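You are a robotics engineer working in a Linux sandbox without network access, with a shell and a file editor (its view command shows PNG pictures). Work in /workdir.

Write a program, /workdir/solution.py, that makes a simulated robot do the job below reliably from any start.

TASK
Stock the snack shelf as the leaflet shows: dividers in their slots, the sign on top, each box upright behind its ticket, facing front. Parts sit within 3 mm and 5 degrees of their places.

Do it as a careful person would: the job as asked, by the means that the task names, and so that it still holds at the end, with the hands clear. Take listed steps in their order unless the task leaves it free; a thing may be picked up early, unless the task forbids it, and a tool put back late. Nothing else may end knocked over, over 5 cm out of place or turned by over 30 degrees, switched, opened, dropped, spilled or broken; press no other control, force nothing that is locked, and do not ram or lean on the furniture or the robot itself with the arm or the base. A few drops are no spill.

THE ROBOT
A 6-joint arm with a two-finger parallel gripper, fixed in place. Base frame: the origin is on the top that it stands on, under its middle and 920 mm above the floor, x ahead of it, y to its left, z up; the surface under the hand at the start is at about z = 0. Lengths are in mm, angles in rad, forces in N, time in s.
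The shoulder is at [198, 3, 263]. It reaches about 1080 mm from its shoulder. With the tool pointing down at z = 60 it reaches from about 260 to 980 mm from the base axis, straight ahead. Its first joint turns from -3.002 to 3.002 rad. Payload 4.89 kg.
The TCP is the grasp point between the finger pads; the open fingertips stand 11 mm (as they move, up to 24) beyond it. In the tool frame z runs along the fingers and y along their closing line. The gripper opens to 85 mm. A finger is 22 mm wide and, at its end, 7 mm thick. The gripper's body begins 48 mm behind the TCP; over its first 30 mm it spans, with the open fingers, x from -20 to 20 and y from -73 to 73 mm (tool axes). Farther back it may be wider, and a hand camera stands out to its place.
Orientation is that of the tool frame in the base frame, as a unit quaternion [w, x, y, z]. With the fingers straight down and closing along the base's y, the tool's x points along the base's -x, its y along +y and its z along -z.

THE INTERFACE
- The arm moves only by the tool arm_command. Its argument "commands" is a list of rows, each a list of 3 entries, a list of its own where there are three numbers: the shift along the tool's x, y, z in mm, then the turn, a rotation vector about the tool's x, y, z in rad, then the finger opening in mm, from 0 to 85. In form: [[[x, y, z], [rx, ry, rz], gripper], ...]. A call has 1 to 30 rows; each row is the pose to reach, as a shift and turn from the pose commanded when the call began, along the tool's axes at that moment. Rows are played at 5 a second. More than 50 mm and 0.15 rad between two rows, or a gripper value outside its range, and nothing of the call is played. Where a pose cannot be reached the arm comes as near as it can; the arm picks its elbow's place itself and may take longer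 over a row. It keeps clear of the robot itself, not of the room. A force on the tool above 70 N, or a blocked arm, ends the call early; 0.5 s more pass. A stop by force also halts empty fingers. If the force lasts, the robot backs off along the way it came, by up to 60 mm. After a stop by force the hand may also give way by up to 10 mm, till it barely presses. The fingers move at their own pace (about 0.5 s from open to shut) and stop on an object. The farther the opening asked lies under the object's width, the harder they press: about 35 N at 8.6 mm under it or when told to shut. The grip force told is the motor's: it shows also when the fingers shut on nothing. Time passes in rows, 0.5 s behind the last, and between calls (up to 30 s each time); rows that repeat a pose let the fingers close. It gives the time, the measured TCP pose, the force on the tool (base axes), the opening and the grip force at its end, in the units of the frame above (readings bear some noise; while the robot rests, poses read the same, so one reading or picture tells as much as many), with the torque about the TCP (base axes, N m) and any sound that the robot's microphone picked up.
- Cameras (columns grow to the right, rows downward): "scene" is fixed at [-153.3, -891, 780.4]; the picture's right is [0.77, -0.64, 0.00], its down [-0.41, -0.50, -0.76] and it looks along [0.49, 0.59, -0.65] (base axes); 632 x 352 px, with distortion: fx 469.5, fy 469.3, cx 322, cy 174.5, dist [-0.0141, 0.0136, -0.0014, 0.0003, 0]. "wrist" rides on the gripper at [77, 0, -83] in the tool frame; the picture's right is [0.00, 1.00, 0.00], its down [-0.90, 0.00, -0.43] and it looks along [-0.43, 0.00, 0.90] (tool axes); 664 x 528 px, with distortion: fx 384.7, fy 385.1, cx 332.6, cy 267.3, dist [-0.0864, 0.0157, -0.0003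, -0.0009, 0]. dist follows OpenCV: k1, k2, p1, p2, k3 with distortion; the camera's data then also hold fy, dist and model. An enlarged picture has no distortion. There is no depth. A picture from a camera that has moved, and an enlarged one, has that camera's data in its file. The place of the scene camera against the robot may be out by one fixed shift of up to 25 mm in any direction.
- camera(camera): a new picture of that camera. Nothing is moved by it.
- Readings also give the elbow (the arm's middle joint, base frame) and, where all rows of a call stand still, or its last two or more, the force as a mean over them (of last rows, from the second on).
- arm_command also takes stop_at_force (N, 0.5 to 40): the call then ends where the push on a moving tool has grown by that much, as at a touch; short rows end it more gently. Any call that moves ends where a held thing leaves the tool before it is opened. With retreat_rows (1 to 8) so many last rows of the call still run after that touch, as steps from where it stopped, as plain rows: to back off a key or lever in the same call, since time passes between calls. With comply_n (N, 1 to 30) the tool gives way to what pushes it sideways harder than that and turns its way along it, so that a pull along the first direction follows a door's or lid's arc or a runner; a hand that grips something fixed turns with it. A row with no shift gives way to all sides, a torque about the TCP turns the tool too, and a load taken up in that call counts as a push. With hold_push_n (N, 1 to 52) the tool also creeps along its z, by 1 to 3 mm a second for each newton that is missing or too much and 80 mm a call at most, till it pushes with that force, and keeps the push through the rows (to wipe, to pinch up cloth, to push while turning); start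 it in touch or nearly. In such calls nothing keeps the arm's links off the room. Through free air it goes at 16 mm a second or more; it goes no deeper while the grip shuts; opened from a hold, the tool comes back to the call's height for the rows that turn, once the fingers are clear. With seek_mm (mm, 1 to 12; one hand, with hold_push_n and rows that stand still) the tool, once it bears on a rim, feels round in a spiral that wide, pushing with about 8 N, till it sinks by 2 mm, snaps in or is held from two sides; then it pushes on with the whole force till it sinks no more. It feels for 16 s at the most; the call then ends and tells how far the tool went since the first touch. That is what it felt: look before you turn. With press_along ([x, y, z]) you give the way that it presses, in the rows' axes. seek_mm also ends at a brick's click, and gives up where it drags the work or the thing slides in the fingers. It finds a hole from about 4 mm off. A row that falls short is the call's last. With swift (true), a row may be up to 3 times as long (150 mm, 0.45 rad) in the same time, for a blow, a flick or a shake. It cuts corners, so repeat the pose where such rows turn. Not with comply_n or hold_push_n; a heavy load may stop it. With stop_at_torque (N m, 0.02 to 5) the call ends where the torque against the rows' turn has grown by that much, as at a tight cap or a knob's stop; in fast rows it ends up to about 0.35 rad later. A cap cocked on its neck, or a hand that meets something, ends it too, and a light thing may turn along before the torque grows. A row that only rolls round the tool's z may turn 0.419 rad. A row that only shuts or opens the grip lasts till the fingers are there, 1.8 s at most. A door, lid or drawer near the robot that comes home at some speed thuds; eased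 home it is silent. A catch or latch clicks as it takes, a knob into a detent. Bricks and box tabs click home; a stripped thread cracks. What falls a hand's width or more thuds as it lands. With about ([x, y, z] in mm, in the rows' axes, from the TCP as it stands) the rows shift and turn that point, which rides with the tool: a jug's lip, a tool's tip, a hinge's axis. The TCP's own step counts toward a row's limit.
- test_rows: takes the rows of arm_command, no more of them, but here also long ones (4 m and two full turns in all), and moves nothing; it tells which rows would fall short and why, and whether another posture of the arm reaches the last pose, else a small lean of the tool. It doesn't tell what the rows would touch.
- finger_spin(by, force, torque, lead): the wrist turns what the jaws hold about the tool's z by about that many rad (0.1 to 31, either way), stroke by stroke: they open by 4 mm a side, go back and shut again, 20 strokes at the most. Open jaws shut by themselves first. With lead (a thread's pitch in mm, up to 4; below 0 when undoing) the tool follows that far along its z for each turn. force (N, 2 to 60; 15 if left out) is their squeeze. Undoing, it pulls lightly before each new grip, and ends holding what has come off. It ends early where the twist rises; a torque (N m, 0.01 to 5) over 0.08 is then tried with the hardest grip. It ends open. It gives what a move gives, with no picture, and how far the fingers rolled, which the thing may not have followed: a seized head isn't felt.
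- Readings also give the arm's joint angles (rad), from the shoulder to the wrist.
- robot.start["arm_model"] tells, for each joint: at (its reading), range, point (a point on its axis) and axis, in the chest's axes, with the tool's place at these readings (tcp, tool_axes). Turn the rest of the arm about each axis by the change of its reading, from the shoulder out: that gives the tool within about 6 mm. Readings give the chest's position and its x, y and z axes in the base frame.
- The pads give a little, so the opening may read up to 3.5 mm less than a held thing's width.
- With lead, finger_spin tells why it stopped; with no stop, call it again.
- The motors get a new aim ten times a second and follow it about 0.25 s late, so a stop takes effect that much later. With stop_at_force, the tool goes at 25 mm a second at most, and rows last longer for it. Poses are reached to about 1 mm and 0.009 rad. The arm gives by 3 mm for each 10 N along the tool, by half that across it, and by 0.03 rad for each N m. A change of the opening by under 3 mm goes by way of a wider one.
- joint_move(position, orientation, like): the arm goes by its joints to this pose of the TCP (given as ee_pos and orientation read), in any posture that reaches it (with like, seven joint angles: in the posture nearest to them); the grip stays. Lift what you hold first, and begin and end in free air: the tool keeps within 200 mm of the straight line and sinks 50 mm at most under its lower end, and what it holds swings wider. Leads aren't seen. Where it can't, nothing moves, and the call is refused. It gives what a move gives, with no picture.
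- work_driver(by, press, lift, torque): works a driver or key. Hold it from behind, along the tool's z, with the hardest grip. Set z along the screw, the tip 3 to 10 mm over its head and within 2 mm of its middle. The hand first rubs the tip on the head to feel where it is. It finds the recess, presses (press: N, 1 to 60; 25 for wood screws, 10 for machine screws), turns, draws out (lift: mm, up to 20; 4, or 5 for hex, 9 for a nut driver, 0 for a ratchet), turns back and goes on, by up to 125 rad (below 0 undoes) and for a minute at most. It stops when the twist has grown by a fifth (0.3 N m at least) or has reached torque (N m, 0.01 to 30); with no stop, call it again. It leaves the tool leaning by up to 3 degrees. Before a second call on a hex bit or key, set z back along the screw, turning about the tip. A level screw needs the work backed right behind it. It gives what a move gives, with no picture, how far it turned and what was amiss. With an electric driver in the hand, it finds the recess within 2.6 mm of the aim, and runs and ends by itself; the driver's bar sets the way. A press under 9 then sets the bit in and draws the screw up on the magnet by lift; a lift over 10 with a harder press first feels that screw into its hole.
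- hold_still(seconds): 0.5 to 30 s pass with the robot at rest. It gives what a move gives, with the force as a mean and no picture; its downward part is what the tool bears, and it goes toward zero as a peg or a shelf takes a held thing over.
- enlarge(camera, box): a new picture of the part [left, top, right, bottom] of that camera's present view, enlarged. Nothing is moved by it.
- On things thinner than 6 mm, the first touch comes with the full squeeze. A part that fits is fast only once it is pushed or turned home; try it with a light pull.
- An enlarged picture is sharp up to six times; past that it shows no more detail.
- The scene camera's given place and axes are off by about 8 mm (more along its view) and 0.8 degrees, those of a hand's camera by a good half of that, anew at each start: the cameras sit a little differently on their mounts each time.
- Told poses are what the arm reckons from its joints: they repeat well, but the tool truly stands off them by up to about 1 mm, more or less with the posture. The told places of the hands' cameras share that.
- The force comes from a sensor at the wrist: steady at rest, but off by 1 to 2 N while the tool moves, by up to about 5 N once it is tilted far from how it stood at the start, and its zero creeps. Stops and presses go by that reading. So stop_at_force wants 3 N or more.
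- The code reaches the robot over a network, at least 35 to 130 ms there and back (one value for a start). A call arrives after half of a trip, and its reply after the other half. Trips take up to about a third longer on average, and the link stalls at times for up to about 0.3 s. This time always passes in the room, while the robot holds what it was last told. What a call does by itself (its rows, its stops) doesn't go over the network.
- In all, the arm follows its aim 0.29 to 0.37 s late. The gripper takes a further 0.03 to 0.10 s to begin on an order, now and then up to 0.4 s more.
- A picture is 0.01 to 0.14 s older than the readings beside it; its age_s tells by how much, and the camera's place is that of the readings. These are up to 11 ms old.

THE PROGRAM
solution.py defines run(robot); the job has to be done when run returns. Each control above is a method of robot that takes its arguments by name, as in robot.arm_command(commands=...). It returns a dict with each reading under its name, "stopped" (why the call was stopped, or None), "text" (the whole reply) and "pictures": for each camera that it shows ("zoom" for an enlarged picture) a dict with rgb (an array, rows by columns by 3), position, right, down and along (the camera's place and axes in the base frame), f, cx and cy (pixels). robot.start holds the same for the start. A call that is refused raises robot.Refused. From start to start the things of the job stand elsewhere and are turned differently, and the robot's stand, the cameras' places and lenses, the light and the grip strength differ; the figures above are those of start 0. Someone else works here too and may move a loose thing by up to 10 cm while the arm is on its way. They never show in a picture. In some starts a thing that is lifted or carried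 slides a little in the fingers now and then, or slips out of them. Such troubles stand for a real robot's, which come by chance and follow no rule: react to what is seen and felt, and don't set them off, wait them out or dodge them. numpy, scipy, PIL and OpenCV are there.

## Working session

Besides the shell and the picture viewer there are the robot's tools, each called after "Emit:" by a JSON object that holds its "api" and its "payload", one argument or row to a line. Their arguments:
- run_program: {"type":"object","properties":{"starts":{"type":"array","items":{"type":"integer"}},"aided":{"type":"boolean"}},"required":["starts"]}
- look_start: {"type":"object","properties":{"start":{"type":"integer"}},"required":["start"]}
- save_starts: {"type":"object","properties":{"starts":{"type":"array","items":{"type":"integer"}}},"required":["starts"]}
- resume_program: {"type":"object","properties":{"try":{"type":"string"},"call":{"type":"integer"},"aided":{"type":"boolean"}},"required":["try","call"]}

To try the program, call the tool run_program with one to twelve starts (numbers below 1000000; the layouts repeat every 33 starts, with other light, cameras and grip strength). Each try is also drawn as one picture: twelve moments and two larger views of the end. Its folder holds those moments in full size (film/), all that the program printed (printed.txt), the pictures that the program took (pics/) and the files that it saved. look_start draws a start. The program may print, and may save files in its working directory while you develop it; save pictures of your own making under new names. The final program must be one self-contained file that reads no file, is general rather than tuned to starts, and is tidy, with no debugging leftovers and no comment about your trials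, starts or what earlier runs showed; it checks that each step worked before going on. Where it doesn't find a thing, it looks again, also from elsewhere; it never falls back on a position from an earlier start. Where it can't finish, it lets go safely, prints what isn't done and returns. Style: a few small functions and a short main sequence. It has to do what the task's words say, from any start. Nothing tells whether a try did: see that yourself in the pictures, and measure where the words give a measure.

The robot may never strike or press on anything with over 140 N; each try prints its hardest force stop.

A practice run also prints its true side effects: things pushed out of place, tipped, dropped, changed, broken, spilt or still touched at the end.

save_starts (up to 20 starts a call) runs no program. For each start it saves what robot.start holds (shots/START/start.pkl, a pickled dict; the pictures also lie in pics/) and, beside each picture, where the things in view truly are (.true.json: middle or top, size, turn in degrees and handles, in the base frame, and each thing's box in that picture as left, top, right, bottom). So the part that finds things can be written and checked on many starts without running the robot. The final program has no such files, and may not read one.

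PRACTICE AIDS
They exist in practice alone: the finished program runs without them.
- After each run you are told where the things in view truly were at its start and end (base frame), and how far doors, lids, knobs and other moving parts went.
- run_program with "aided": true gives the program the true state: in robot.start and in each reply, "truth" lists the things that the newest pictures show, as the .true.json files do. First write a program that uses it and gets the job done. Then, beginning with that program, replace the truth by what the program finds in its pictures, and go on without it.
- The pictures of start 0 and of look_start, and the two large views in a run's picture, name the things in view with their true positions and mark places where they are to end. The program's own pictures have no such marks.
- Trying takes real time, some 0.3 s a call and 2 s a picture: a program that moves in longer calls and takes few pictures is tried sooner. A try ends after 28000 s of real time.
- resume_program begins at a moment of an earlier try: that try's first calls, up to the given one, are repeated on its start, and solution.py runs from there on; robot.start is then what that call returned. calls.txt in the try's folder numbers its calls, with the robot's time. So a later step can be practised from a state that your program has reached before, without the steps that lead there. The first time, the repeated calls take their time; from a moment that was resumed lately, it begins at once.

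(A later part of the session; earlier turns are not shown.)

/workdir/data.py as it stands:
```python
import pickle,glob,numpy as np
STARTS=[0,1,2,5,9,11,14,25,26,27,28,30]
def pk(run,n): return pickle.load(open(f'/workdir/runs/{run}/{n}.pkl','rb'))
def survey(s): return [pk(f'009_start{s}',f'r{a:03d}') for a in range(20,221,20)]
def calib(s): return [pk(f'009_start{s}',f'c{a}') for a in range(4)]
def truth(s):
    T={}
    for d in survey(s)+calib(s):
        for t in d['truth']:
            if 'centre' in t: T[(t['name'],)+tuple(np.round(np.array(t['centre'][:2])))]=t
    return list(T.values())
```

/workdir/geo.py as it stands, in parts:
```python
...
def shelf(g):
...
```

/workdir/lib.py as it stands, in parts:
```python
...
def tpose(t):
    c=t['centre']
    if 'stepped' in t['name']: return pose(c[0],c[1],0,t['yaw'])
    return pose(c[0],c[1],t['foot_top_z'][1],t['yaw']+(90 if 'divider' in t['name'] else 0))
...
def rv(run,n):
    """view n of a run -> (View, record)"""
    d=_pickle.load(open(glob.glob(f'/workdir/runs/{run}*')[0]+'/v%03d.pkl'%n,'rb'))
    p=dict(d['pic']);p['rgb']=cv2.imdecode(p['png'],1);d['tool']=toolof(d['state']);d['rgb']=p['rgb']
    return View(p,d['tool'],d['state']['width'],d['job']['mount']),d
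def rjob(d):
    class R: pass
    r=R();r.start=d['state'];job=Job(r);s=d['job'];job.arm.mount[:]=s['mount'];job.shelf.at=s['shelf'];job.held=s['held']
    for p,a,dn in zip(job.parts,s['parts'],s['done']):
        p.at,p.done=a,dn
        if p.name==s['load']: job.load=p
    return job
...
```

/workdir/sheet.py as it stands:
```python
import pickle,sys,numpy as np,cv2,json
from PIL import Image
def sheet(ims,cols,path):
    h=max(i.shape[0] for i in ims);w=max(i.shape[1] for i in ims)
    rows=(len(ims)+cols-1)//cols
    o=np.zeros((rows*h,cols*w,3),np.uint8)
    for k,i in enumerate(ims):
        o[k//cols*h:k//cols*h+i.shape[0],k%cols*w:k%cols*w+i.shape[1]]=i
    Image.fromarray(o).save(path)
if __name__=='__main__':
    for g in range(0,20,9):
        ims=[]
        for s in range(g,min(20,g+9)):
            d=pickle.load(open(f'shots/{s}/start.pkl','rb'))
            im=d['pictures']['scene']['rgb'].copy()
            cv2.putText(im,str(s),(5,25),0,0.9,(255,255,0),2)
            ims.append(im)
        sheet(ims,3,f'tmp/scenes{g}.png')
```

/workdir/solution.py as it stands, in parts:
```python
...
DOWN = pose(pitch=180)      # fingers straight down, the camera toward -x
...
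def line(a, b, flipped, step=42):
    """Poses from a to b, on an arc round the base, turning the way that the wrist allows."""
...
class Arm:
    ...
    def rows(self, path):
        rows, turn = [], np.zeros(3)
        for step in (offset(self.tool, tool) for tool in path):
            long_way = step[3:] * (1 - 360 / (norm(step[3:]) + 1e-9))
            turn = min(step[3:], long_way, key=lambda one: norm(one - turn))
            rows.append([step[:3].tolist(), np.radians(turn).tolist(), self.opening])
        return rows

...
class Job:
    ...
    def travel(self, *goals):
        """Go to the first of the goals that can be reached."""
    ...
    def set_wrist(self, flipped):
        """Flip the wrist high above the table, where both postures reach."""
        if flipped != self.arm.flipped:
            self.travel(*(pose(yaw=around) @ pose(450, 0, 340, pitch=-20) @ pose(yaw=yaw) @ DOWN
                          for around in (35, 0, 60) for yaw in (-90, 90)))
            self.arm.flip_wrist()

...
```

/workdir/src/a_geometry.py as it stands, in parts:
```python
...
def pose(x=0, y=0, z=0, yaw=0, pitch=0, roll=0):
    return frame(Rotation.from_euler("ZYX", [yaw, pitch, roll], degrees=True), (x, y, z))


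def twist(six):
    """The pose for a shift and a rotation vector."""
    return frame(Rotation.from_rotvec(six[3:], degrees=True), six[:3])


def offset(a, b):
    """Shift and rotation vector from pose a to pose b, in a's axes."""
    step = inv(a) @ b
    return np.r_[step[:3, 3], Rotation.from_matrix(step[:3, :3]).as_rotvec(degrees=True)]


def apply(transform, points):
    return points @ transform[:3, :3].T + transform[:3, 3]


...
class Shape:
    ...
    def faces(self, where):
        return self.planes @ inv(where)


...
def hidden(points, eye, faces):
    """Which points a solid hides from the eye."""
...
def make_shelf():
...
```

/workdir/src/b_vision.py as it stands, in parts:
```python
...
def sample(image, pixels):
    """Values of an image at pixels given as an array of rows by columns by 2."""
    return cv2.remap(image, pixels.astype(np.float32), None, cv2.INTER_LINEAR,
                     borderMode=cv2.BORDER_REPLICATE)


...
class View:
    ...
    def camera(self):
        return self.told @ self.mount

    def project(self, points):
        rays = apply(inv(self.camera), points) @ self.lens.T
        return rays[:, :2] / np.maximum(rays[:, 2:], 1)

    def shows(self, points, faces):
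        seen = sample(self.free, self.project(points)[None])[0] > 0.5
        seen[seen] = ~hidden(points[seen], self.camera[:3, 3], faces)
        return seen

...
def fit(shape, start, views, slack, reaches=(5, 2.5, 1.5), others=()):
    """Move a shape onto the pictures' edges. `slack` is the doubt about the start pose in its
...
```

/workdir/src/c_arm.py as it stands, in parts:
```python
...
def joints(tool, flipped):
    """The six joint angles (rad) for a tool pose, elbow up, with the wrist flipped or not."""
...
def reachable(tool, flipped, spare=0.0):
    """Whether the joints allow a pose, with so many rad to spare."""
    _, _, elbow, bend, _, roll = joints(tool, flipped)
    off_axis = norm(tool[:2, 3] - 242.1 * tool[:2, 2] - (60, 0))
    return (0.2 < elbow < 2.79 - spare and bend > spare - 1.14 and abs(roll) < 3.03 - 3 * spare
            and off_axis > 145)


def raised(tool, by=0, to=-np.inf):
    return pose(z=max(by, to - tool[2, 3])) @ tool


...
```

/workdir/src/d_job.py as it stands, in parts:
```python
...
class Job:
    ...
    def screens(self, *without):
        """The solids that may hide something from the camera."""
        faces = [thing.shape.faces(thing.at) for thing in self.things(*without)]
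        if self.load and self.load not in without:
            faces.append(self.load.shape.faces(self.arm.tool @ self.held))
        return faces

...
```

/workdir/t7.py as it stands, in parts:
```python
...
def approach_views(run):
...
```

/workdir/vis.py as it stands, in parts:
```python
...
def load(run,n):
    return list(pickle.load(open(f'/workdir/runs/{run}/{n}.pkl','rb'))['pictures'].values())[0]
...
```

View /workdir/tmp/a.png

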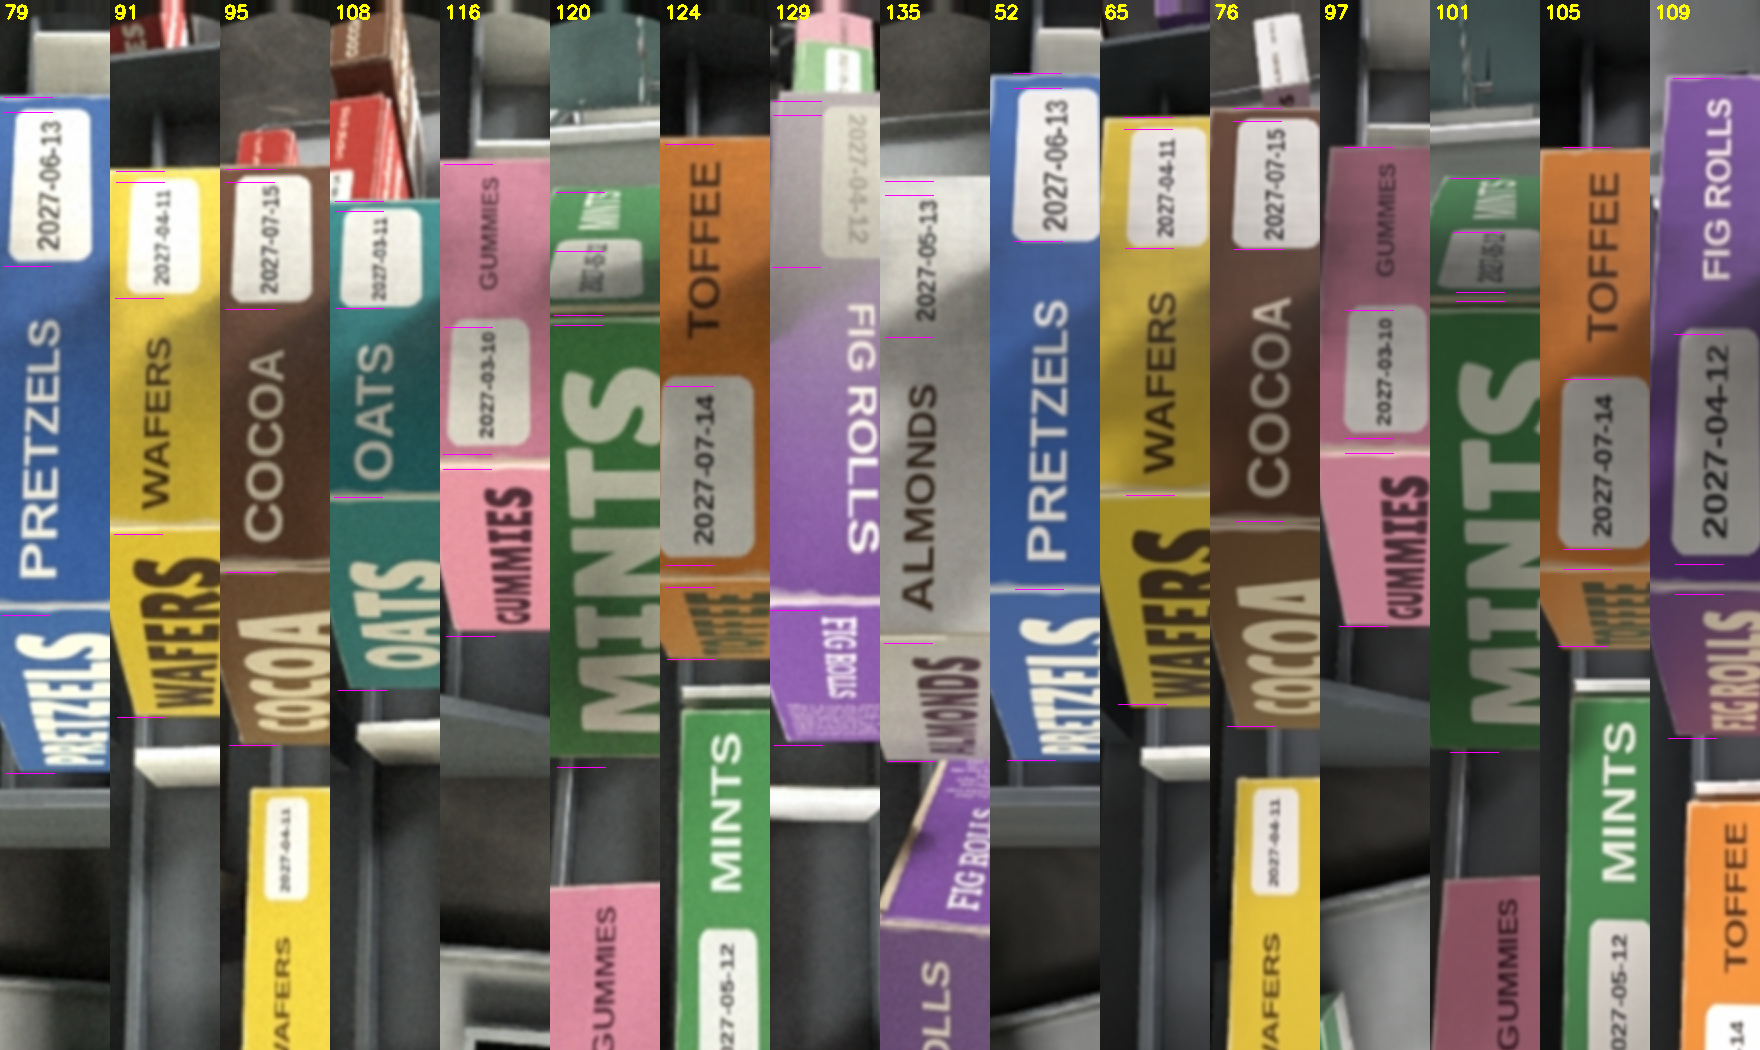

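```bash
cd /workdir && cat > t10.py <<'E'
from lib import *
from t7 import approach_views
def marks(p):
    w,t,h=p.size
    if p.name=='sign': return np.array([(s*x,y,z) for s in(-1,1) for x,z in((100,0),(76,-145)) for y in (-.7,0,.7)],float)
    if t<10: return np.array([(s*17,y,-52) for s in(-1,1) for y in (-.7,0,.7)],float)
    side=np.sign(p.shape.corners[1][:,0].mean()) if len(p.shape.corners)>1 else 0
    return np.array([(s*(w/2-.3),y,z) for s in(-1,1) for z in (0,-h) for y in (-9,-6,-3,9)]+[(f*w*side,y,0) for f in (.088,.459) for y in (0,3,6) if side],float)
def fit_held(part,pts,tool,held,view,sx,sz,sp,sat=.1,gain=.02):
    pts=apply(held,pts);pts=pts[~hidden(apply(tool,pts),view.camera[:3,3],part.shape.faces(tool@held))]
    down=tool[:3,:3].T@(0,0,-1.);down[1]=0;down/=norm(down);side=np.cross((0,1,0),down)
    dx,dy=(norm(s,axis=2) for s in view.slopes);e=np.maximum(dy-dx,0)/view.level;e=cv2.GaussianBlur(e/(e+sat),(0,0),1)
    G=np.array(list(product(np.arange(-3,3.01,1/6)*sx,np.arange(-8,25,.33))));S=G@[side,down];best=[]
    for a in np.arange(-4,4.01,.2)*sp:
        turn=pose(z=8)@pose(pitch=a)@pose(z=-8)
        P=apply(turn,pts)[None]+S[:,None]
        sc=sample(e,view.project(apply(tool,P.reshape(-1,3))).reshape(len(S),-1,2)).mean(1)
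        r=sc-gain*(np.log1p((G[:,0]/sx)**2)+np.log1p((G[:,1]/sz)**2)+np.log1p((a/sp)**2));i=r.argmax()
        best.append((r[i],sc[i],pose(*S[i])@turn@held))
    return max(best,key=lambda b:b[0])[:0:-1]
if __name__=='__main__':
  import sys
  for run in ('014_start5','014_start4','011_start4','013_start5'):
    first={}
    for name,n,kind in approach_views(run):
        if kind=='sightings': first.pop(name,None)
        if kind!='check_hold': continue
        v,d=rv(run,n);j=rjob(d);p=j.load;w,t,h=p.size
        if (t<10)!=(sys.argv[1]=='thin'): continue
        held=first.setdefault(name,j.held)
        t0=time.time();H,sc=fit_held(p,marks(p),d['tool'],held,v,*((.5,4,.2) if w<40 else (1,4,.5) if t<10 else (1.5,4,2.5)));T=d['tool']@H
        c=apply(T,np.array([0,0,-h/2]));tr=[t for t in d['truth'] if 'centre' in t and 'stepped' not in t['name'] and norm(t['centre']-c)<20]
        sg=np.sign(apply(inv(T),v.camera[:3,3])[0])
        print(run[-6:],name[:14],n,offset(held,H)[[0,2,4]]*(sg,1,sg),'%.2f'%sc,'truth-fit',((np.array(tr[0]['centre'])-c)@T[:3,:3])[[0,2]]*(sg,1) if tr else '',tr[0]['tilt'] if tr else '','%.0f'%np.degrees(np.arccos(min(1,T[2,2]))))
        first[name]=H
E
python3 t10.py box; python3 t10.py thin
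```

```text
start5 pretzels 79 [ 0.15 -1.24  0.5 ] 0.65 truth-fit [2.49 1.27] 0 1
start5 pretzels 80 [-0.91  1.39 -2.5 ] 0.68 truth-fit [ 1.53 -0.19] 3 3
start5 pretzels 81 [-0.42  0.4  -1.5 ] 0.69 truth-fit [ 1.47 -0.03] 5 5
start5 pretzels 82 [-0.52  0.42 -1.  ] 0.67 truth-fit [ 1.14 -0.46] 6 6
start5 pretzels 85 [ 1.29 -0.58  1.  ] 0.65 truth-fit [2.51 0.53] 1 1
start5 pretzels 86 [-0.95  0.77 -2.5 ] 0.65 truth-fit [2.45 0.25] 3 2
start5 pretzels 87 [-2.03  0.44 -3.5 ] 0.66 truth-fit [ 1.99 -0.18] 5 4
start5 pretzels 88 [-0.88  0.71 -3.  ] 0.65 truth-fit [1.58 0.26] 5 5
start5 wafers 91 [ 0.5   1.07 -0.  ] 0.61 truth-fit [-0.63 -1.34] 7 7
start5 cocoa 95 [ 0.01 -1.24 -0.  ] 0.64 truth-fit [1.8  0.57] 7 7
start5 cocoa 96 [-0.58  0.1  -0.5 ] 0.62 truth-fit [2.34 0.66] 8 8
start5 cocoa 97 [-1.01 -0.22 -1.5 ] 0.65 truth-fit [2.57 1.14] 9 9
start5 cocoa 98 [-0.99  0.09 -1.5 ] 0.66 truth-fit [2.99 1.51] 9 8
start5 cocoa 102 [ 0.09 -0.58  0.5 ] 0.64 truth-fit [2.37 1.65] 7 7
start5 cocoa 103 [-0.69  0.08 -2.5 ] 0.64 truth-fit [2.48 0.92] 8 8
start5 cocoa 104 [-0.38  1.05 -2.5 ] 0.66 truth-fit [1.88 0.09] 9 9
start5 cocoa 105 [-0.86  0.44 -2.  ] 0.65 truth-fit [1.26 0.3 ] 9 9
start5 oats 108 [ 0.   -0.58 -0.  ] 0.62 truth-fit [ 0.13 -0.22] 9 9
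start5 cheese bites 112 [-0.25  0.08 -0.  ] 0.66 truth-fit   0
start5 gummies 116 [ 0.35  1.07 -0.5 ] 0.46 truth-fit [-0.24 -1.36] 1 0
start5 mints 120 [-0.16  1.   -0.5 ] 0.55 truth-fit [ 1.99 -1.03] 3 3
start5 toffee 124 [0.65 0.06 0.5 ] 0.62 truth-fit [ 1.3  -0.45] 3 3
start5 fig rolls 129 [ 0.04 -1.24  1.  ] 0.43 truth-fit [2.59 0.45] 7 7
start5 fig rolls 130 [  2.12 -14.63  10.  ] 0.40 truth-fit   10
start5 fig rolls 131 [ 0.49  0.13 -0.  ] 0.44 truth-fit   9
start5 almonds 135 [0.4 0.3 0.5] 0.49 truth-fit [ 1.21 -0.02] 7 7
start5 almonds 136 [-2.3   1.17 -3.5 ] 0.45 truth-fit [ 0.99 -0.17] 9 9
start5 almonds 137 [-1.76  1.66 -5.  ] 0.51 truth-fit [ 0.43 -0.3 ] 13 13
start5 almonds 138 [-1.21  2.95 -5.5 ] 0.57 truth-fit [-1.46 -2.34] 17 17
start5 almonds 142 [0.34 0.19 0.5 ] 0.31 truth-fit [ 1.31 -1.12] 7 7
start4 pretzels 52 [ 0.   -0.58 -0.  ] 0.65 truth-fit [0.52 0.59] 1 0
start4 pretzels 53 [-1.31  0.41 -2.  ] 0.64 truth-fit [1.1 0.3] 2 2
start4 pretzels 54 [-0.93  0.07 -1.5 ] 0.65 truth-fit [ 1.05 -0.3 ] 3 3
start4 pretzels 55 [-1.47  0.04 -2.5 ] 0.64 truth-fit [1.39 0.03] 5 5
start4 pretzels 59 [ 0.5  -0.25 -0.  ] 0.63 truth-fit [1.42 0.55] 0 0
start4 pretzels 60 [-0.68  0.09 -1.5 ] 0.65 truth-fit [1.35 0.21] 2 2
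start4 pretzels 61 [-1.74  1.07 -3.5 ] 0.63 truth-fit [ 0.75 -0.47] 4 4
start4 pretzels 62 [-0.   -2.57 -0.5 ] 0.65 truth-fit [ 0.34 -0.44] 2 3
start4 wafers 65 [-0.5   0.08 -0.  ] 0.61 truth-fit [-0.05 -0.21] 9 9
start4 wafers 66 [-0.13 -0.56  0.5 ] 0.61 truth-fit [0.05 0.26] 9 10
start4 wafers 67 [-2.11  0.37 -4.  ] 0.59 truth-fit [0.37 0.59] 11 11
start4 wafers 68 [-2.81 -0.79 -2.5 ] 0.57 truth-fit [2.68 1.33] 12 12
start4 wafers 72 [ 0.36  1.73 -0.5 ] 0.61 truth-fit [-1.03 -1.11] 10 9
start4 cocoa 76 [-0.5  -0.58 -0.  ] 0.66 truth-fit [ 0.11 -0.13] 7 7
start4 cocoa 77 [-1.05 -0.56 -1.  ] 0.64 truth-fit [1.1  0.33] 8 8
start4 cocoa 78 [-2.31  0.07 -3.  ] 0.67 truth-fit [2.18 1.11] 9 9
start4 cocoa 79 [-1.32  0.19 -4.  ] 0.67 truth-fit [1.72 0.39] 10 10
start4 cocoa 83 [ 0.15 -1.57  0.5 ] 0.65 truth-fit [1.03 0.92] 7 7
start4 cocoa 84 [-1.82 -7.15 -1.5 ] 0.66 truth-fit [2.44 2.  ] 8 8
start4 cocoa 85 [-0.97 -0.25 -1.5 ] 0.67 truth-fit [2.82 2.22] 9 8
start4 cocoa 86 [-1.02  0.03 -2.  ] 0.67 truth-fit [2.89 2.07] 9 8
start4 oats 89 [-0.68 -0.12 -0.5 ] 0.68 truth-fit   0
start4 cheese bites 93 [-0.4   0.08 -0.5 ] 0.68 truth-fit   1
start4 gummies 97 [-0.29 -0.25 -1.  ] 0.43 truth-fit [-0.81 -0.83] 1 1
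start4 mints 101 [-0.25  0.08 -0.  ] 0.53 truth-fit [ 0.38 -0.35] 3 3
start4 toffee 105 [-0.3  -6.81 -1.  ] 0.63 truth-fit [-0.88 -0.88] 3 3
start4 fig rolls 109 [-0.5  -0.58 -0.  ] 0.58 truth-fit [ 0.9  -0.15] 7 7
start5 back divider 1 16 [-0.09  6.35 -0.04] 0.82 truth-fit [-1.93 -5.28] 0 0
start5 back divider 1 17 [-0.01  1.07 -0.04] 0.83 truth-fit [-2.38 -6.45] 0 0
start5 back divider 2 26 [-0.08  2.39 -0.  ] 0.83 truth-fit   0
start5 back divider 3 30 [-0.02  5.69  0.04] 0.82 truth-fit [-1.87 -4.93] 1 0
start5 back divider 4 34 [-0.08  3.71  0.04] 0.82 truth-fit [-0.98 -3.94] 0 0
start5 front divider  62 [-0.07  5.36  0.04] 0.83 truth-fit [-1.37 -4.58] 0 0
start5 front divider  66 [-0.1   1.73 -0.04] 0.83 truth-fit [-0.65 -1.72] 0 0
start5 front divider  70 [-0.09  2.72 -0.  ] 0.83 truth-fit [-0.25 -2.35] 0 0
start5 sign 75 [-2.31  4.14  1.8 ] 0.41 truth-fit   2
start4 back divider 1 16 [ 0.1  -2.56 -0.04] 0.82 truth-fit [-1.51 -4.49] 1 0
start4 back divider 2 20 [-0.15  0.74  0.04] 0.77 truth-fit [-1.19 -5.07] 1 0
start4 back divider 3 24 [-0.17  2.39 -0.  ] 0.81 truth-fit   0
start4 back divider 4 28 [-0.16  5.69 -0.  ] 0.81 truth-fit [-1.22 -4.72] 0 0
start4 front divider  32 [-0.18  6.35  0.04] 0.78 truth-fit [-1.8  -6.19] 0 0
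start4 front divider  36 [-0.08  6.35  0.04] 0.79 truth-fit [-0.92 -6.35] 0 0
start4 front divider  40 [-0.    6.35 -0.  ] 0.80 truth-fit [-1.51 -6.69] 0 0
start4 front divider  44 [-0.03  5.36 -0.04] 0.79 truth-fit [-1.51 -4.8 ] 0 0
start4 sign 48 [0.14 2.37 0.5 ] 0.51 truth-fit   1
start4 back divider 1 15 [-0.17  0.41  0.04] 0.82 truth-fit [-0.39 -3.35] 0 0
start4 back divider 2 18 [ -0.11 -15.43  -0.04] 0.82 truth-fit [-1.57 15.7 ] 0 0
start4 back divider 3 21 [-0.08  3.71 -0.  ] 0.78 truth-fit   0
start4 back divider 4 24 [-0.05  5.69 -0.  ] 0.80 truth-fit [-0.87 -4.92] 0 0
start4 front divider  27 [-0.1   7.01 -0.  ] 0.79 truth-fit [-2.15 -6.65] 0 0
start5 back divider 1 15 [-0.07  2.72  0.04] 0.51 truth-fit [-0.65 -2.86] 0 0
start5 back divider 1 19 [  1.4  -24.67  -0.8 ] 0.65 truth-fit   1
start5 back divider 1 20 [ 0.07 -1.57 -0.  ] 0.66 truth-fit   1
start5 back divider 1 21 [-0.08  4.7   0.04] 0.75 truth-fit   0
start5 back divider 1 22 [-0.    1.07  0.04] 0.68 truth-fit   0
start5 back divider 2 25 [-0.06  5.03  0.08] 0.75 truth-fit [-0.35 -4.07] 0 0
start5 back divider 2 27 [ 0.09 -1.24  0.04] 0.74 truth-fit [2.13 0.81] 0 0
start5 back divider 3 29 [-0.17  3.05  0.04] 0.58 truth-fit   0
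start5 back divider 3 31 [-0.09  1.07 -0.  ] 0.65 truth-fit   0
start5 back divider 4 33 [-0.    3.71 -0.  ] 0.77 truth-fit [-1.   -3.35] 0 0
start5 back divider 4 35 [-0.08  0.74 -0.  ] 0.67 truth-fit [0.83 0.03] 0 0
start5 front divider  37 [-0.09  1.07 -0.04] 0.77 truth-fit [ 0.87 -1.39] 0 0
start5 front divider  39 [-0.1   0.74 -0.04] 0.78 truth-fit [ 0.64 -0.91] 0 0
start5 front divider  41 [ 0.08  0.08 -0.  ] 0.71 truth-fit [0.96 0.43] 0 0
start5 front divider  42 [-0.08  1.07  0.04] 0.81 truth-fit [-0.5  -0.76] 0 0
start5 front divider  46 [-0.02  3.05 -0.  ] 0.81 truth-fit [-0.54 -3.19] 0 0
start5 front divider  48 [-0.22  4.37  0.04] 0.80 truth-fit [-1.5 -4.1] 0 0
start5 sign 53 [ 2.7   2.06 -0.5 ] 0.44 truth-fit   1
start5 sign 54 [ 0.91 -0.84  0.7 ] 0.50 truth-fit   1
start5 sign 55 [ 0.23 -0.14  0.2 ] 0.56 truth-fit   1
start5 sign 56 [-0.24 -0.43 -0.3 ] 0.50 truth-fit   3
start5 sign 57 [-0.11  0.24 -0.3 ] 0.48 truth-fit   3
```

```bash
cd /workdir && for r in 014_start4 014_start5; do grep -E "^== [a-z]+ \(|^== (fig|cheese)|fit check_hold|fit track|lower|held truth" runs/$r/log.txt | awk '/^== pretz/{p=1} p' | awk '/^==/{n=0} {n++; if(n<=6) print}' | cut -c1-120 | grep -v "^== sign" | head -64 | awk '/^==/{k=0} /held truth/{k++; if(k==1) next} {print}'; done
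```

```text
== pretzels (378.7 459.1 104.0 | -81.2) real 780 cpu 52
      held truth - belief [-0.2  0.5  0. ] -93.0 1
     fit check_hold [ 1.4  0.5 -5.9  0.  -0.5 -0. ] support 0.76 (371.5 177.3 233.1 | -92.9)
     fit track_shelf [ 0.1 -0.7 -0.   0.   0.   0.3] support 0.80 (341.8 27.4 -0.2 | -92.7)
   lower False short [-0.1  0.7 27.7 -0.1 -0.1  0.2]
== pretzels (379.1 457.8 103.9 | -81.4) real 859 cpu 53
      held truth - belief [-0.3  1.9  0.3] -93.0 0
     fit check_hold [ 1.   0.5 -5.8  0.   0.1 -0. ] support 0.76 (369.9 177.0 230.9 | -93.2)
     fit track_shelf [ 0.2 -0.7 -0.   0.   0.   0.2] support 0.80 (341.8 27.3 -0.2 | -92.7)
   lower False short [-0.2 -0.  27.6 -0.2  0.2 -0. ]
== wafers (307.8 447.0 99.9 | -83.1) real 937 cpu 55
      held truth - belief [-0.3 -0.5 -0.2] -93.0 9
     fit check_hold [ 1.3 -0.8 -1.4 -0.  -2.1  0. ] support 0.59 (352.3 92.7 233.0 | -92.6)
     fit track_shelf [ 0.1 -0.6  0.  -0.   0.   0.3] support 0.80 (341.9 27.4 -0.2 | -92.7)
   lower False short [ 0.3  2.   9.5 -0.1 -0.4  0.3]
== wafers (307.9 446.7 99.8 | -83.3) real 1015 cpu 57
      held truth - belief [ 0.7 -0.3  0.7] -93.0 10
     fit check_hold [ 0.4 -1.3  0.9 -0.   0.2  0. ] support 0.57 (350.4 93.2 233.4 | -93.0)
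     fit track_shelf [ 0.2 -0.7 -0.1  0.  -0.   0.3] support 0.78 (341.8 27.3 -0.3 | -92.7)
   lower True short [-0.2 -0.3  0.4  0.2  0.1 -0.2]
== cocoa (436.8 -404.1 108.1 | -86.9) real 1058 cpu 60
      held truth - belief [-0.1 -0.4 -0.7] -93.0 7
     fit check_hold [ 1.   0.6 -2.2  0.  -2.1  0. ] support 0.65 (348.5 15.7 293.2 | -92.8)
     fit track_shelf [-0.  -0.6 -0.1  0.   0.   0.3] support 0.73 (341.9 27.6 -0.3 | -92.7)
   lower False short [-0.4  4.5 34.1  0.1  0.2  0.1]
== cocoa (436.5 -404.9 108.1 | -86.5) real 1147 cpu 63
      held truth - belief [-0.4  0.8 -0.7] -94.0 7
     fit check_hold [ 0.7  0.4 -3.5  0.  -1.7 -0. ] support 0.71 (351.9 16.0 292.9 | -93.3)
     fit track_shelf [-0.1 -0.5 -0.1  0.   0.   0.3] support 0.77 (342.0 27.6 -0.3 | -92.7)
   lower False short [ 0.1  4.7 33.5 -0.  -0.1  0.1]
== oats (292.7 -419.1 96.1 | -87.1) real 1245 cpu 66
     fit check_hold [-0.3  0.1 -2.1  0.   0.3 -0. ] support 0.64 (357.9 -56.6 229.7 | -93.0)
     fit track_shelf [-0.2 -0.4  0.   0.   0.   0.4] support 0.75 (342.1 27.8 -0.2 | -92.6)
   lower True short [ 0.2  0.6 -1.8  0.1 -0.1  0.2]
== cheese bites (434.0 -290.5 104.1 | -89.7) real 1285 cpu 68
     fit check_hold [ 0.8  0.7 -2.3 -0.   0.5  0. ] support 0.90 (354.7 -132.1 290.2 | -92.6)
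     fit track_shelf [ 0.1 -0.2 -0.   0.   0.   0.2] support 0.74 (342.3 27.5 -0.2 | -92.8)
   lower True short [ 0.   0.2 -2.1  0.2  0.1 -0.2]
== gummies (234.9 445.7 64.1 | -78.4) real 1327 cpu 69
      held truth - belief [-0.  -0.6 -1.1] -93.0 1
     fit check_hold [ 0.2  0.1 -0.9  0.  -0.4 -0. ] support 0.29 (298.3 199.2 176.2 | -92.9)
     fit track_shelf [ 0.5 -0.4 -0.1  0.  -0.   0.3] support 0.80 (342.0 27.1 -0.3 | -92.7)
   lower True short [ 0.1 -0.3 -0.1  0.2 -0.1  0.3]
== mints (326.9 334.7 74.2 | -79.0) real 1373 cpu 70
      held truth - belief [ 0.3  0.1 -0.3] -93.0 3
     fit check_hold [ 0.2 -0.2 -0.8 -0.  -1.   0. ] support 0.56 (288.6 124.9 172.4 | -92.9)
     fit track_shelf [ 0.2 -0.9 -0.1  0.  -0.   0.1] support 0.70 (341.6 27.3 -0.3 | -92.9)
   lower True short [-0.1 -0.  -0.3 -0.1 -0.4  0.4]
== toffee (397.8 346.7 70.0 | -78.1) real 1412 cpu 71
      held truth - belief [ 0.5 -0.6 -7.7] -93.0 3
     fit check_hold [ 0.7 -0.  -9.1  0.  -1.9  0. ] support 0.55 (286.3 43.9 168.5 | -92.7)
     fit track_shelf [-0.  -0.4 -0.   0.  -0.   0.3] support 0.77 (342.1 27.6 -0.2 | -92.7)
   lower True short [ 0.3 -0.4 -0.9 -0.2 -0.2 -0.1]
== fig rolls (361.9 -292.2 78.0 | -91.9) real 1452 cpu 73
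== pretzels (458.3 408.7 104.1 | -94.5) real 766 cpu 66
      held truth - belief [0.8 2.2 0. ] -90.0 0
     fit check_hold [ 1.1 -0.1 -6.1  0.  -1.3 -0. ] support 0.61 (387.1 138.8 231.9 | -89.5)
     fit track_shelf [ 0.7 -0.3 -0.1  0.  -0.  -0. ] support 0.81 (368.8 -13.2 0.5 | -89.4)
   lower False short [ 0.5 -0.2 26.7 -0.3 -0.   0.3]
== pretzels (458.1 406.6 104.0 | -93.8) real 845 cpu 67
      held truth - belief [ 0.8  2.9 -0.1] -90.0 1
     fit check_hold [ 0.6  0.7 -8.4  0.  -0.7 -0. ] support 0.64 (388.2 139.4 230.7 | -89.6)
     fit track_shelf [ 0.5  0.2 -0.   0.  -0.  -0. ] support 0.82 (369.4 -13.1 0.6 | -89.4)
   lower False short [ 0.8  0.9 24.7  0.  -0.3  0.3]
== wafers (405.7 416.0 100.2 | 88.5) real 922 cpu 68
      held truth - belief [ 0.5 -0.1 -0.2] -89.0 7
     fit check_hold [ 0.1  1.1  0.3  0.  -0.2 -0. ] support 0.50 (377.8 53.7 235.3 | -89.4)
     fit track_shelf [-0.1 -0.1 -0.1  0.  -0.  -0. ] support 0.80 (369.0 -12.5 0.5 | -89.4)
   lower True short [-0.1  0.6  0.1 -0.1  0.   0.2]
== cocoa (419.5 -416.0 108.2 | -90.5) real 973 cpu 70
      held truth - belief [ 0.3  1.8 -0.7] -89.0 7
     fit check_hold [ 0.5  0.5 -3.5  0.  -2.7 -0. ] support 0.61 (376.4 -23.0 293.9 | -89.2)
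     fit track_shelf [-0.  -0.1 -0.1  0.  -0.  -0.1] support 0.70 (369.0 -12.6 0.6 | -89.4)
   lower False short [-0.4  4.4 31.6 -0.1  0.1 -0.1]
== cocoa (419.4 -418.6 108.2 | -90.4) real 1075 cpu 73
      held truth - belief [0.1 2.  1.1] -89.0 7
     fit check_hold [ 0.4  0.3 -2.8  0.  -2.5 -0. ] support 0.67 (378.4 -23.4 294.9 | -89.2)
     fit track_shelf [ 0.3 -0.3 -0.1  0.   0.  -0.1] support 0.72 (368.9 -12.9 0.5 | -89.4)
   lower False short [-0.7  3.4 32.  -0.2 -0.2 -0.1]
== oats (275.1 -422.5 96.2 | -90.7) real 1170 cpu 76
      held truth - belief [ 0.6  0.1 -0.7] -89.0 9
     fit check_hold [ 0.5 -0.7 -0.8 -0.   0.   0. ] support 0.69 (375.7 -94.6 230.2 | -89.5)
     fit track_shelf [-0.1  0.1 -0.   0.   0.  -0. ] support 0.74 (369.2 -12.5 0.6 | -89.4)
   lower True short [ 0.4  0.3 -1.4  0.5  0.1  0.3]
== cheese bites (423.5 -302.6 104.2 | -93.0) real 1208 cpu 78
     fit check_hold [ 0.6  0.5 -2.4  0.  -0.  -0. ] support 0.91 (390.7 -169.5 291.0 | -89.1)
     fit track_shelf [-0.1  0.1 -0.1  0.   0.  -0. ] support 0.66 (369.3 -12.5 0.6 | -89.4)
   lower True short [ 1.2 -0.2 -2.4 -0.2  0.  -0.2]
== gummies (315.4 428.3 64.1 | -91.3) real 1247 cpu 79
      held truth - belief [ 0.9  0.4 -0.3] -89.0 1
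     fit check_hold [ 0.1  0.3 -0.   0.  -0.5 -0. ] support 0.35 (313.4 155.6 178.3 | -89.3)
     fit track_shelf [ 0.5 -0.2 -0.2  0.  -0.   0. ] support 0.80 (368.9 -13.1 0.4 | -89.3)
   lower True short [-0.1  0.3 -0.5  0.   0.4 -0. ]
== mints (379.9 299.3 74.3 | -92.0) real 1288 cpu 81
      held truth - belief [1.  2.2 0. ] -89.0 3
     fit check_hold [ 0.1  0.2  0.4  0.  -0.1 -0. ] support 0.48 (309.4 80.8 173.4 | -89.3)
     fit track_shelf [-0.  -0.5 -0.3  0.  -0.  -0.1] support 0.70 (368.7 -12.6 0.4 | -89.4)
   lower True short [ 0.  -0.  -0.1 -0.1 -0.2  0.1]
== toffee (451.7 295.1 70.2 | -91.3) real 1327 cpu 82
      held truth - belief [ 0.5  1.7 -0.4] -90.0 3
     fit check_hold [ 0.8  0.6 -8.1  0.  -0.3 -0. ] support 0.72 (310.8 0.6 170.3 | -89.5)
     fit track_shelf [-0.1  0.2 -0.   0.  -0.  -0. ] support 0.73 (369.3 -12.4 0.6 | -89.4)
   lower True short [ 0.4 -0.7 -8.3 -0.3  0.1 -0.1]
== fig rolls (351.6 -300.1 78.1 | -95.1) real 1385 cpu 83
== fig rolls (351.0 -298.8 78.1 | -94.9) real 1407 cpu 85
      held truth - belief [ 0.3 -2.  -0.8] -89.0 7
     fit check_hold [-0.7  0.6 -0.2  0.   4.3  0. ] support 0.50 (306.8 -84.4 183.5 | -89.5)
     fit track_shelf [-0.1 -0.4 -0.1  0.   0.   0. ] support 0.79 (368.7 -12.5 0.5 | -89.3)
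```

```bash
cd /workdir && cat > t11.py <<'E'
from lib import *
from t7 import approach_views
def cal(shelf,items,mount,rounds=2):
    for r in range(rounds):
        matches=[]
        for view,others in items:
            where=fit(shelf.shape,shelf.at,[view],np.array([1,1,1,.2,.2,.3])*1.5,(3,2,1.5),others)[0]
            seen=view.shows(apply(where,shelf.shape.points),np.vstack([shelf.shape.faces(where),*others]));pts=shelf.shape.points[seen]
            matches.append((view,pts,view.project(apply(where,pts))))
        def misses(x):
            mount[:]=twist(x[:6]);W=shelf.at@pose(*x[6:])
            return np.concatenate([(v.project(apply(W,p))-px).ravel()/10 for v,p,px in matches]+[x[8:9]])
        res=least_squares(misses,np.r_[offset(np.eye(4),mount),np.zeros(4)]);m=misses(res.x);shelf.at=shelf.at@pose(*res.x[6:])
    return offset(np.eye(4),mount),shelf.at[:3,3],10*np.sqrt((m**2).mean())
if __name__=='__main__':
 for run in ('014_start5','013_start5','014_start4','011_start4'):
    A=approach_views(run);d=rv(run,A[1][1])[1];m0=d['job']['mount'];print(run,offset(np.eye(4),m0),d['job']['shelf'][:3,3],[t['centre'] for t in rv(run,10)[1]['truth'] if 'stepped' in t['name']])
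    for key,ns in (('4',[10,11,12,13]),('4+hover',[10,11,12,13]+[n for nm,n,k in A if k=='check_hold' and 'divider' in nm]),('all',[10,11,12,13]+[n for nm,n,k in A if k in('check_hold','verify')])):
        mount=m0.copy();items=[]
        for n in ns:
            v,dd=rv(run,n);v.mount=mount;j=rjob(dd);items.append((v,j.screens(j.shelf) if n>13 else []))
        sh=make_shelf();sh.at=d['job']['shelf'].copy()
        print('   ',key,len(ns),*cal(sh,items,mount))
E
python3 t11.py
```

```text
014_start5 [-0.78  2.02 -4.47 -0.11 -0.01  0.05] [369.14 -12.58   0.62] [[369.0, -13.0, 56.0]]
    4 4 [-0.8   2.05 -4.55 -0.11 -0.01  0.06] [369.15 -12.58   0.71] 0.22825637482679872
    4+hover 12 [-0.91  2.21 -4.14 -0.05  0.    0.11] [369.13 -12.54   0.28] 0.3182687629997913
    all 59 [-0.94  1.96 -4.4  -0.09  0.01  0.09] [368.97 -12.56   0.38] 0.4063932100982022
013_start5 [-0.85  2.01 -4.54 -0.11 -0.    0.05] [369.12 -12.61   0.63] [[369.0, -13.0, 56.0]]
    4 4 [-0.86  2.04 -4.61 -0.11 -0.    0.05] [369.13 -12.61   0.71] 0.20429460792719636
    4+hover 21 [-0.93  2.43 -4.02 -0.03 -0.03  0.1 ] [369.18 -12.83   0.56] 0.7757444325209817
    all 28 [-1.04  2.48 -4.16 -0.02  0.01  0.13] [369.09 -12.76   0.62] 0.6984247497091954
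014_start4 [ 1.17  1.4  -1.82  0.01  0.08 -0.25] [342.48  27.51  -0.21] [[342.0, 27.0, 56.0]]
    4 4 [ 1.16  1.41 -1.77  0.01  0.08 -0.25] [342.48  27.51  -0.24] 0.1596893935580157
    4+hover 12 [ 0.85  1.9  -1.83  0.09  0.13 -0.26] [342.46  27.54  -0.1 ] 0.42296795758591554
    all 55 [ 1.1   1.22 -2.12  0.    0.12 -0.33] [341.99  27.7   -0.12] 0.4828136748327941
011_start4 [ 1.23  1.49 -2.01  0.01  0.07 -0.26] [342.5   27.51  -0.  ] [[342.0, 27.0, 56.0]]
    4 4 [ 1.22  1.49 -2.01  0.01  0.08 -0.27] [342.5   27.51  -0.  ] 0.16195219603109368
    4+hover 9 [ 1.15  1.82 -1.65  0.08  0.08 -0.25] [342.46  27.55  -0.3 ] 0.18888726978039527
    all 14 [ 1.21  1.9  -1.68  0.09  0.07 -0.23] [342.48  27.57  -0.21] 0.20008669248919309
```

```bash
cd /workdir && cat > t12.py <<'E'
from lib import *
from t7 import approach_views
from t10 import fit_held
def mk(p,ys,yb,lab,inset=0):
    w,t,h=p.size;side=np.sign(p.shape.corners[1][:,0].mean()) if len(p.shape.corners)>1 else 0
    return np.array([(s*(w/2-inset),y,z) for s in(-1,1) for z,Y in ((0,ys),(-h,yb)) for y in Y]+[(f*w*side,y,0) for f in (.088,.459) for y in lab if side],float)
data=[]
for run in ('014_start5','014_start4'):
    first={}
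    for name,n,kind in approach_views(run):
        if kind=='sightings': first.pop(name,None)
        if kind!='check_hold' or 'divider' in name or name=='sign' or name in first: continue
        first[name]=1;v,d=rv(run,n);j=rjob(d);p=j.load;w,t,h=p.size
        T=d['tool']@j.held;c=apply(T,np.array([0,0,-h/2]));tr=[t for t in d['truth'] if name[:3] in t['name'] and 'yaw' in t]
        if tr:
            e=(np.array(tr[0]['centre'])-c)@T[:3,:3];data.append((run,name,v,d['tool'],p,j.held@pose(e[0],0,e[2])))
for key,a,pri in (('A',((-9,-6,-3,9),(-9,-6,-3,9),(0,3,6)),(1,2,.2)),('B',((-9,-6,9,12),(-11,-10,10,11,12,13),(0,6)),(1,2,.2)),('C',((-9,12),(-11,-10,10,11,12,13),(3,)),(1,2,.2)),('D',((-9,-6,9,12),(10,11,12,13),()),(1,2,.2))):
    rng=np.random.default_rng(0);R=[]
    for run,name,v,tool,p,held in data:
        H,sc=fit_held(p,mk(p,*a),tool,held@pose(rng.normal()*.8,0,rng.normal()*.5),v,*pri)
        sg=np.sign(apply(inv(tool@held),v.camera[:3,3])[0]);e=offset(held,H);R.append([e[0]*sg,e[2]])
    R=np.array(R);print(key,R.mean(0),R.std(0),np.round(R[:,0],1))
E
python3 t12.py
```

```text
A [-0.24  0.52] [0.51 0.52] [-0.3  0.3 -0.1  0.5  0.6 -0.7 -0.8 -1.  -0.4 -0.1 -0.8 -0.9  0.5 -0.3  0.5 -0.1 -0.3 -0.2 -0.2 -0.6  0.3 -1.1]
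B [-0.19  0.52] [0.53 0.48] [-0.3  0.3 -0.1 -1.4  0.8 -0.3 -1.  -1.  -0.4  0.  -0.6 -0.4  0.5 -0.1  0.7  0.1  0.  -0.  -0.3 -0.1  0.3 -0.8]
C [-0.01  0.64] [0.5  0.47] [-0.3  0.2 -0.1  0.5  0.6 -0.3 -0.8 -1.3 -0.1  0.   0.1 -0.4  0.5  0.1  0.7  0.1  0.8  0.1 -0.2 -0.5  0.5 -0.4]
D [-0.11  0.39] [0.52 0.54] [-0.4  0.2 -0.1  0.1  0.6  0.2 -0.8 -1.7 -0.1  0.2 -0.6 -0.4  0.5 -0.3  0.7  0.1 -0.2 -0.3 -0.2 -0.6  0.5 -0.1]
```

```bash
cd /workdir && cat > tmp/x.py <<'E'
import sys;sys.path.insert(0,'/workdir')
from lib import *
np.set_printoptions(precision=3)
v,d=rv('014_start4',109);j=rjob(d);print(d['state']['joint angles'],joints(d['tool'],True),d['state']['elbow'])
for T in (d['tool']@pose(pitch=2.8),d['tool']@pose(pitch=-2.8),raised(d['tool'],-2.4),raised(d['tool'],-80)): print(joints(T,True),reachable(T,True))
import pickle
r=pickle.load(open('shots/4/start.pkl','rb'));print([(k['range']) for k in r['arm_model']['joints']] if 'joints' in r['arm_model'] else r['arm_model'])
import json
for s in range(33):
    t=[t for f in glob.glob(f'shots/{s}/pics/*scene.true.json') for t in json.load(open(f)) if 'stepped' in str(t.get('name'))] if glob.glob(f'shots/{s}/pics/*scene.true.json') else None
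    print(s,t and (t[0]['centre'][:2],t[0]['yaw']),end='; ')
E
python3 tmp/x.py
```

```text
[-0.993, -0.136, 0.0, 2.436, -0.773, -1.471, -2.506] [-0.992 -0.137  2.436 -0.773 -1.471 -2.507] [33.8, 51.9, 684.0]
[-1.041 -0.116  2.436 -0.798 -1.441 -2.561] True
[-0.938 -0.153  2.435 -0.747 -1.506 -2.449] True
[-0.992 -0.131  2.44  -0.763 -1.471 -2.507] True
[-0.992  0.104  2.53  -0.438 -1.471 -2.507] True
{'at': [-0.12147, -0.1028, 0.0, 2.07171, 1.96856, 1.5708, -0.1206], 'range': [[-2.96706, 2.96706], [-1.65806, 1.95477], [0.0, 0.0], [0.03491, 2.86234], [-1.15192, 4.76475], [-2.96706, 2.96706], [-3.05433, 3.05433]], 'point': [[60.0, 0.0, 0.0], [76.7, 137.0, 0.0], [76.7, 137.0, 0.0], [17.6, 12.2, 422.8], [376.3, -31.6, 270.8], [391.6, 94.5, 270.8], [490.9, 82.4, 170.8]], 'axis': [[0.0, 0.0, 1.0], [0.1212, 0.9926, 0.0], [0.0, 0.0, 0.0], [0.1212, 0.9926, 0.0], [-0.1212, -0.9926, 0.0], [-0.9926, 0.1212, 0.0003], [-0.0003, 0.0001, -1.0]], 'slides': [False, False, False, False, False, False, False], 'tcp': [490.8, 82.4, 28.8], 'tool_axes': [[-1.0, 0.001, 0.0003], [0.001, 1.0, 0.0001], [-0.0003, 0.0001, -1.0]]}Traceback (most recent call last):
  File "/workdir/tmp/x.py", line 10, in <module>
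    t=[t for f in glob.glob(f'shots/{s}/pics/*scene.true.json') for t in json.load(open(f)) if 'stepped' in str(t.get('name'))] if glob.glob(f'shots/{s}/pics/*scene.true.json') else None
                                                                                                                ^^^^^
AttributeError: 'str' object has no attribute 'get'
```

```bash
cd /workdir && cat data.py | head -30; cat > tmp/x.py <<'E'
import sys;sys.path.insert(0,'/workdir')
from lib import *
import json
for s in range(33):
    f=glob.glob(f'shots/{s}/pics/*scene.true.json')[0];J=json.load(open(f));J=J if isinstance(J,list) else [v for v in J.values() if isinstance(v,list)][0]
    t=[t for t in J if 'stepped' in t['name']]
    if not t: print(s,None);continue
    S=tpose(t[0]);P=apply(S,np.array([(x,-54.8,0) for x in(-169,-95,-14,72,160)]))
    print(s,t[0]['centre'][:2],t[0]['yaw'],'front r from axis',np.round(norm(P[:,:2]-(60,0),axis=1)).astype(int))
E
python3 tmp/x.py
```

```text
import pickle,glob,numpy as np
STARTS=[0,1,2,5,9,11,14,25,26,27,28,30]
def pk(run,n): return pickle.load(open(f'/workdir/runs/{run}/{n}.pkl','rb'))
def survey(s): return [pk(f'009_start{s}',f'r{a:03d}') for a in range(20,221,20)]
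def calib(s): return [pk(f'009_start{s}',f'c{a}') for a in range(4)]
def truth(s):
    T={}
    for d in survey(s)+calib(s):
        for t in d['truth']:
            if 'centre' in t: T[(t['name'],)+tuple(np.round(np.array(t['centre'][:2])))]=t
    return list(T.values())
0 [328.0, -171.0] 86.0 front r from axis [463 415 373 343 334]
1 [277.0, 185.0] -49.0 front r from axis [284 248 231 242 282]
2 [358.0, 43.0] -91.0 front r from axis [325 282 250 244 267]
3 [344.0, -57.0] -90.0 front r from axis [255 232 233 263 316]
4 [342.0, 27.0] -93.0 front r from axis [309 264 232 227 255]
5 [369.0, -13.0] -89.0 front r from axis [295 265 254 270 310]
6 [360.0, 30.0] -98.0 front r from axis [338 291 253 238 254]
7 [380.0, 34.0] -91.0 front r from axis [337 297 270 267 291]
8 [372.0, 35.0] -96.0 front r from axis [345 300 265 252 268]
9 [391.0, 33.0] -89.0 front r from axis [339 303 280 280 307]
10 [379.0, 22.0] -92.0 front r from axis [332 293 267 266 292]
11 [340.0, 25.0] -83.0 front r from axis [277 242 226 240 283]
12 [340.0, 30.0] -90.0 front r from axis [301 258 229 229 260]
13 [369.0, -22.0] -94.0 front r from axis [306 272 255 265 301]
14 [345.0, 28.0] -85.0 front r from axis [288 251 232 242 280]
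15 [350.0, -30.0] -92.0 front r from axis [279 248 236 253 297]
16 [344.0, 34.0] -82.0 front r from axis [283 248 231 244 285]
17 [364.0, 26.0] -84.0 front r from axis [299 266 250 262 300]
18 [345.0, 35.0] -86.0 front r from axis [296 257 234 239 274]
19 [383.0, 18.0] -93.0 front r from axis [336 297 271 269 295]
20 [350.0, -32.0] -88.0 front r from axis [266 240 236 260 309]
21 [324.0, -164.0] -96.0 front r from axis [227 229 256 306 371]
22 [289.0, 173.0] -44.0 front r from axis [260 234 231 257 307]
23 [377.0, -14.0] -89.0 front r from axis [302 273 262 277 318]
24 [371.0, 29.0] -95.0 front r from axis [338 294 262 253 273]
25 [322.0, -167.0] -89.0 front r from axis [204 218 258 318 389]
26 [288.0, 182.0] -51.0 front r from axis [290 255 237 248 287]
27 [351.0, -26.0] -83.0 front r from axis [255 233 236 267 320]
28 [341.0, 26.0] -89.0 front r from axis [296 255 229 232 266]
29 [361.0, 32.0] -96.0 front r from axis [335 289 253 241 260]
30 [387.0, 32.0] -89.0 front r from axis [335 298 276 277 304]
31 [378.0, 37.0] -90.0 front r from axis [334 294 268 266 291]
32 [363.0, -24.0] -92.0 front r from axis [293 262 249 263 303]
```

```bash
cd /workdir && cat src/[a-d]_*.py > solution.py && cat >> solution.py <<'E'

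def run(robot):
    import pickle
    job=Job(robot);arm=job.arm;rng=np.random.default_rng(1);out=[]
    for flipped in (False,True):
        job.set_wrist(flipped)
        for yaw in (-90,90):
            job.travel(*[pose(x,0,z,yaw)@DOWN for x,z in ((400,200),(380,180))])
            n=0
            while n<(230 if flipped else 130):
                T=pose(rng.uniform(250,330 if flipped else 360),rng.uniform(-170,170),rng.uniform(60,200),yaw+rng.uniform(-10,10))
                T=T@pose(roll=rng.uniform(-2,10)*(1 if yaw<0 else -1))@pose(pitch=rng.choice([0,0,1,1,1])*rng.uniform(-42,42))@DOWN
                path=line(arm.tool,T,flipped,60)
                if not reachable(T,flipped,-0.05): continue
                t=robot.test_rows(commands=arm.rows(path))['text'];n+=1
                out.append((flipped,path,t))
    pickle.dump(out,open('limits.pkl','wb'))
    print(len(out),sum('every row' in o[2] for o in out))
E
```

```text
(no output)
```

Emit:
{"api": "run_program", "payload": {
  "starts": [4]
}}

```text
start 4: the program ran to its end; ended at 71 s after 734 calls; force stops 0; side effects: none; picture: runs/016_start4/film.png
truly, at the start (base frame, mm): stepped snack shelf middle [342.0, 27.0, 56.0], turned -93.0 degrees; gummy box middle [234.0, 445.0, 34.0], turned -78.0 degrees; shelf divider middle [247.0, 372.0, 30.0], turned -80.0 degrees; mint box middle [326.0, 334.0, 39.0], turned -79.0 degrees; shelf divider middle [252.0, 342.0, 30.0], turned -80.0 degrees; toffee box middle [397.0, 346.0, 37.0], turned -78.0 degrees; shelf divider middle [290.0, -345.0, 30.0], turned -89.0 degrees; fig roll box middle [361.0, -293.0, 41.0], turned -92.0 degrees; shelf divider middle [290.0, -315.0, 30.0], turned -89.0 degrees; almond box middle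 [364.0, -407.0, 38.0], turned -88.0 degrees; pretzel box middle [378.0, 458.0, 54.0], turned -81.0 degrees; shelf divider middle [257.0, 313.0, 30.0], turned -80.0 degrees; wafer box middle [307.0, 446.0, 52.0], turned -83.0 degrees; shelf divider middle [262.0, 283.0, 30.0], turned -80.0 degrees; cocoa box middle [436.0, -405.0, 56.0], turned -87.0 degrees; shelf divider middle [289.0, -285.0, 30.0], turned -89.0 degrees
truly, at the end (base frame, mm): stepped snack shelf middle [342.0, 27.0, 56.0], turned -93.0 degrees; gummy box middle [234.0, 445.0, 34.0], turned -78.0 degrees; shelf divider middle [247.0, 372.0, 30.0], turned -80.0 degrees; mint box middle [326.0, 334.0, 39.0], turned -79.0 degrees; shelf divider middle [252.0, 342.0, 30.0], turned -80.0 degrees; toffee box middle [397.0, 346.0, 37.0], turned -78.0 degrees; shelf divider middle [290.0, -345.0, 30.0], turned -89.0 degrees; fig roll box middle [361.0, -293.0, 41.0], turned -92.0 degrees; shelf divider middle [290.0, -315.0, 30.0], turned -89.0 degrees; almond box middle [364.0, -407.0, 38.0], turned -88.0 degrees; pretzel box middle [378.0, 458.0, 54.0], turned -81.0 degrees; shelf divider middle [257.0, 313.0, 30.0], turned -80.0 degrees; wafer box middle [307.0, 446.0, 52.0], turned -83.0 degrees; shelf divider middle [262.0, 283.0, 30.0], turned -80.0 degrees; cocoa box middle [436.0, -405.0, 56.0], turned -87.0 degrees; shelf divider middle [289.0, -285.0, 30.0], turned -89.0 degrees
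720 621
```

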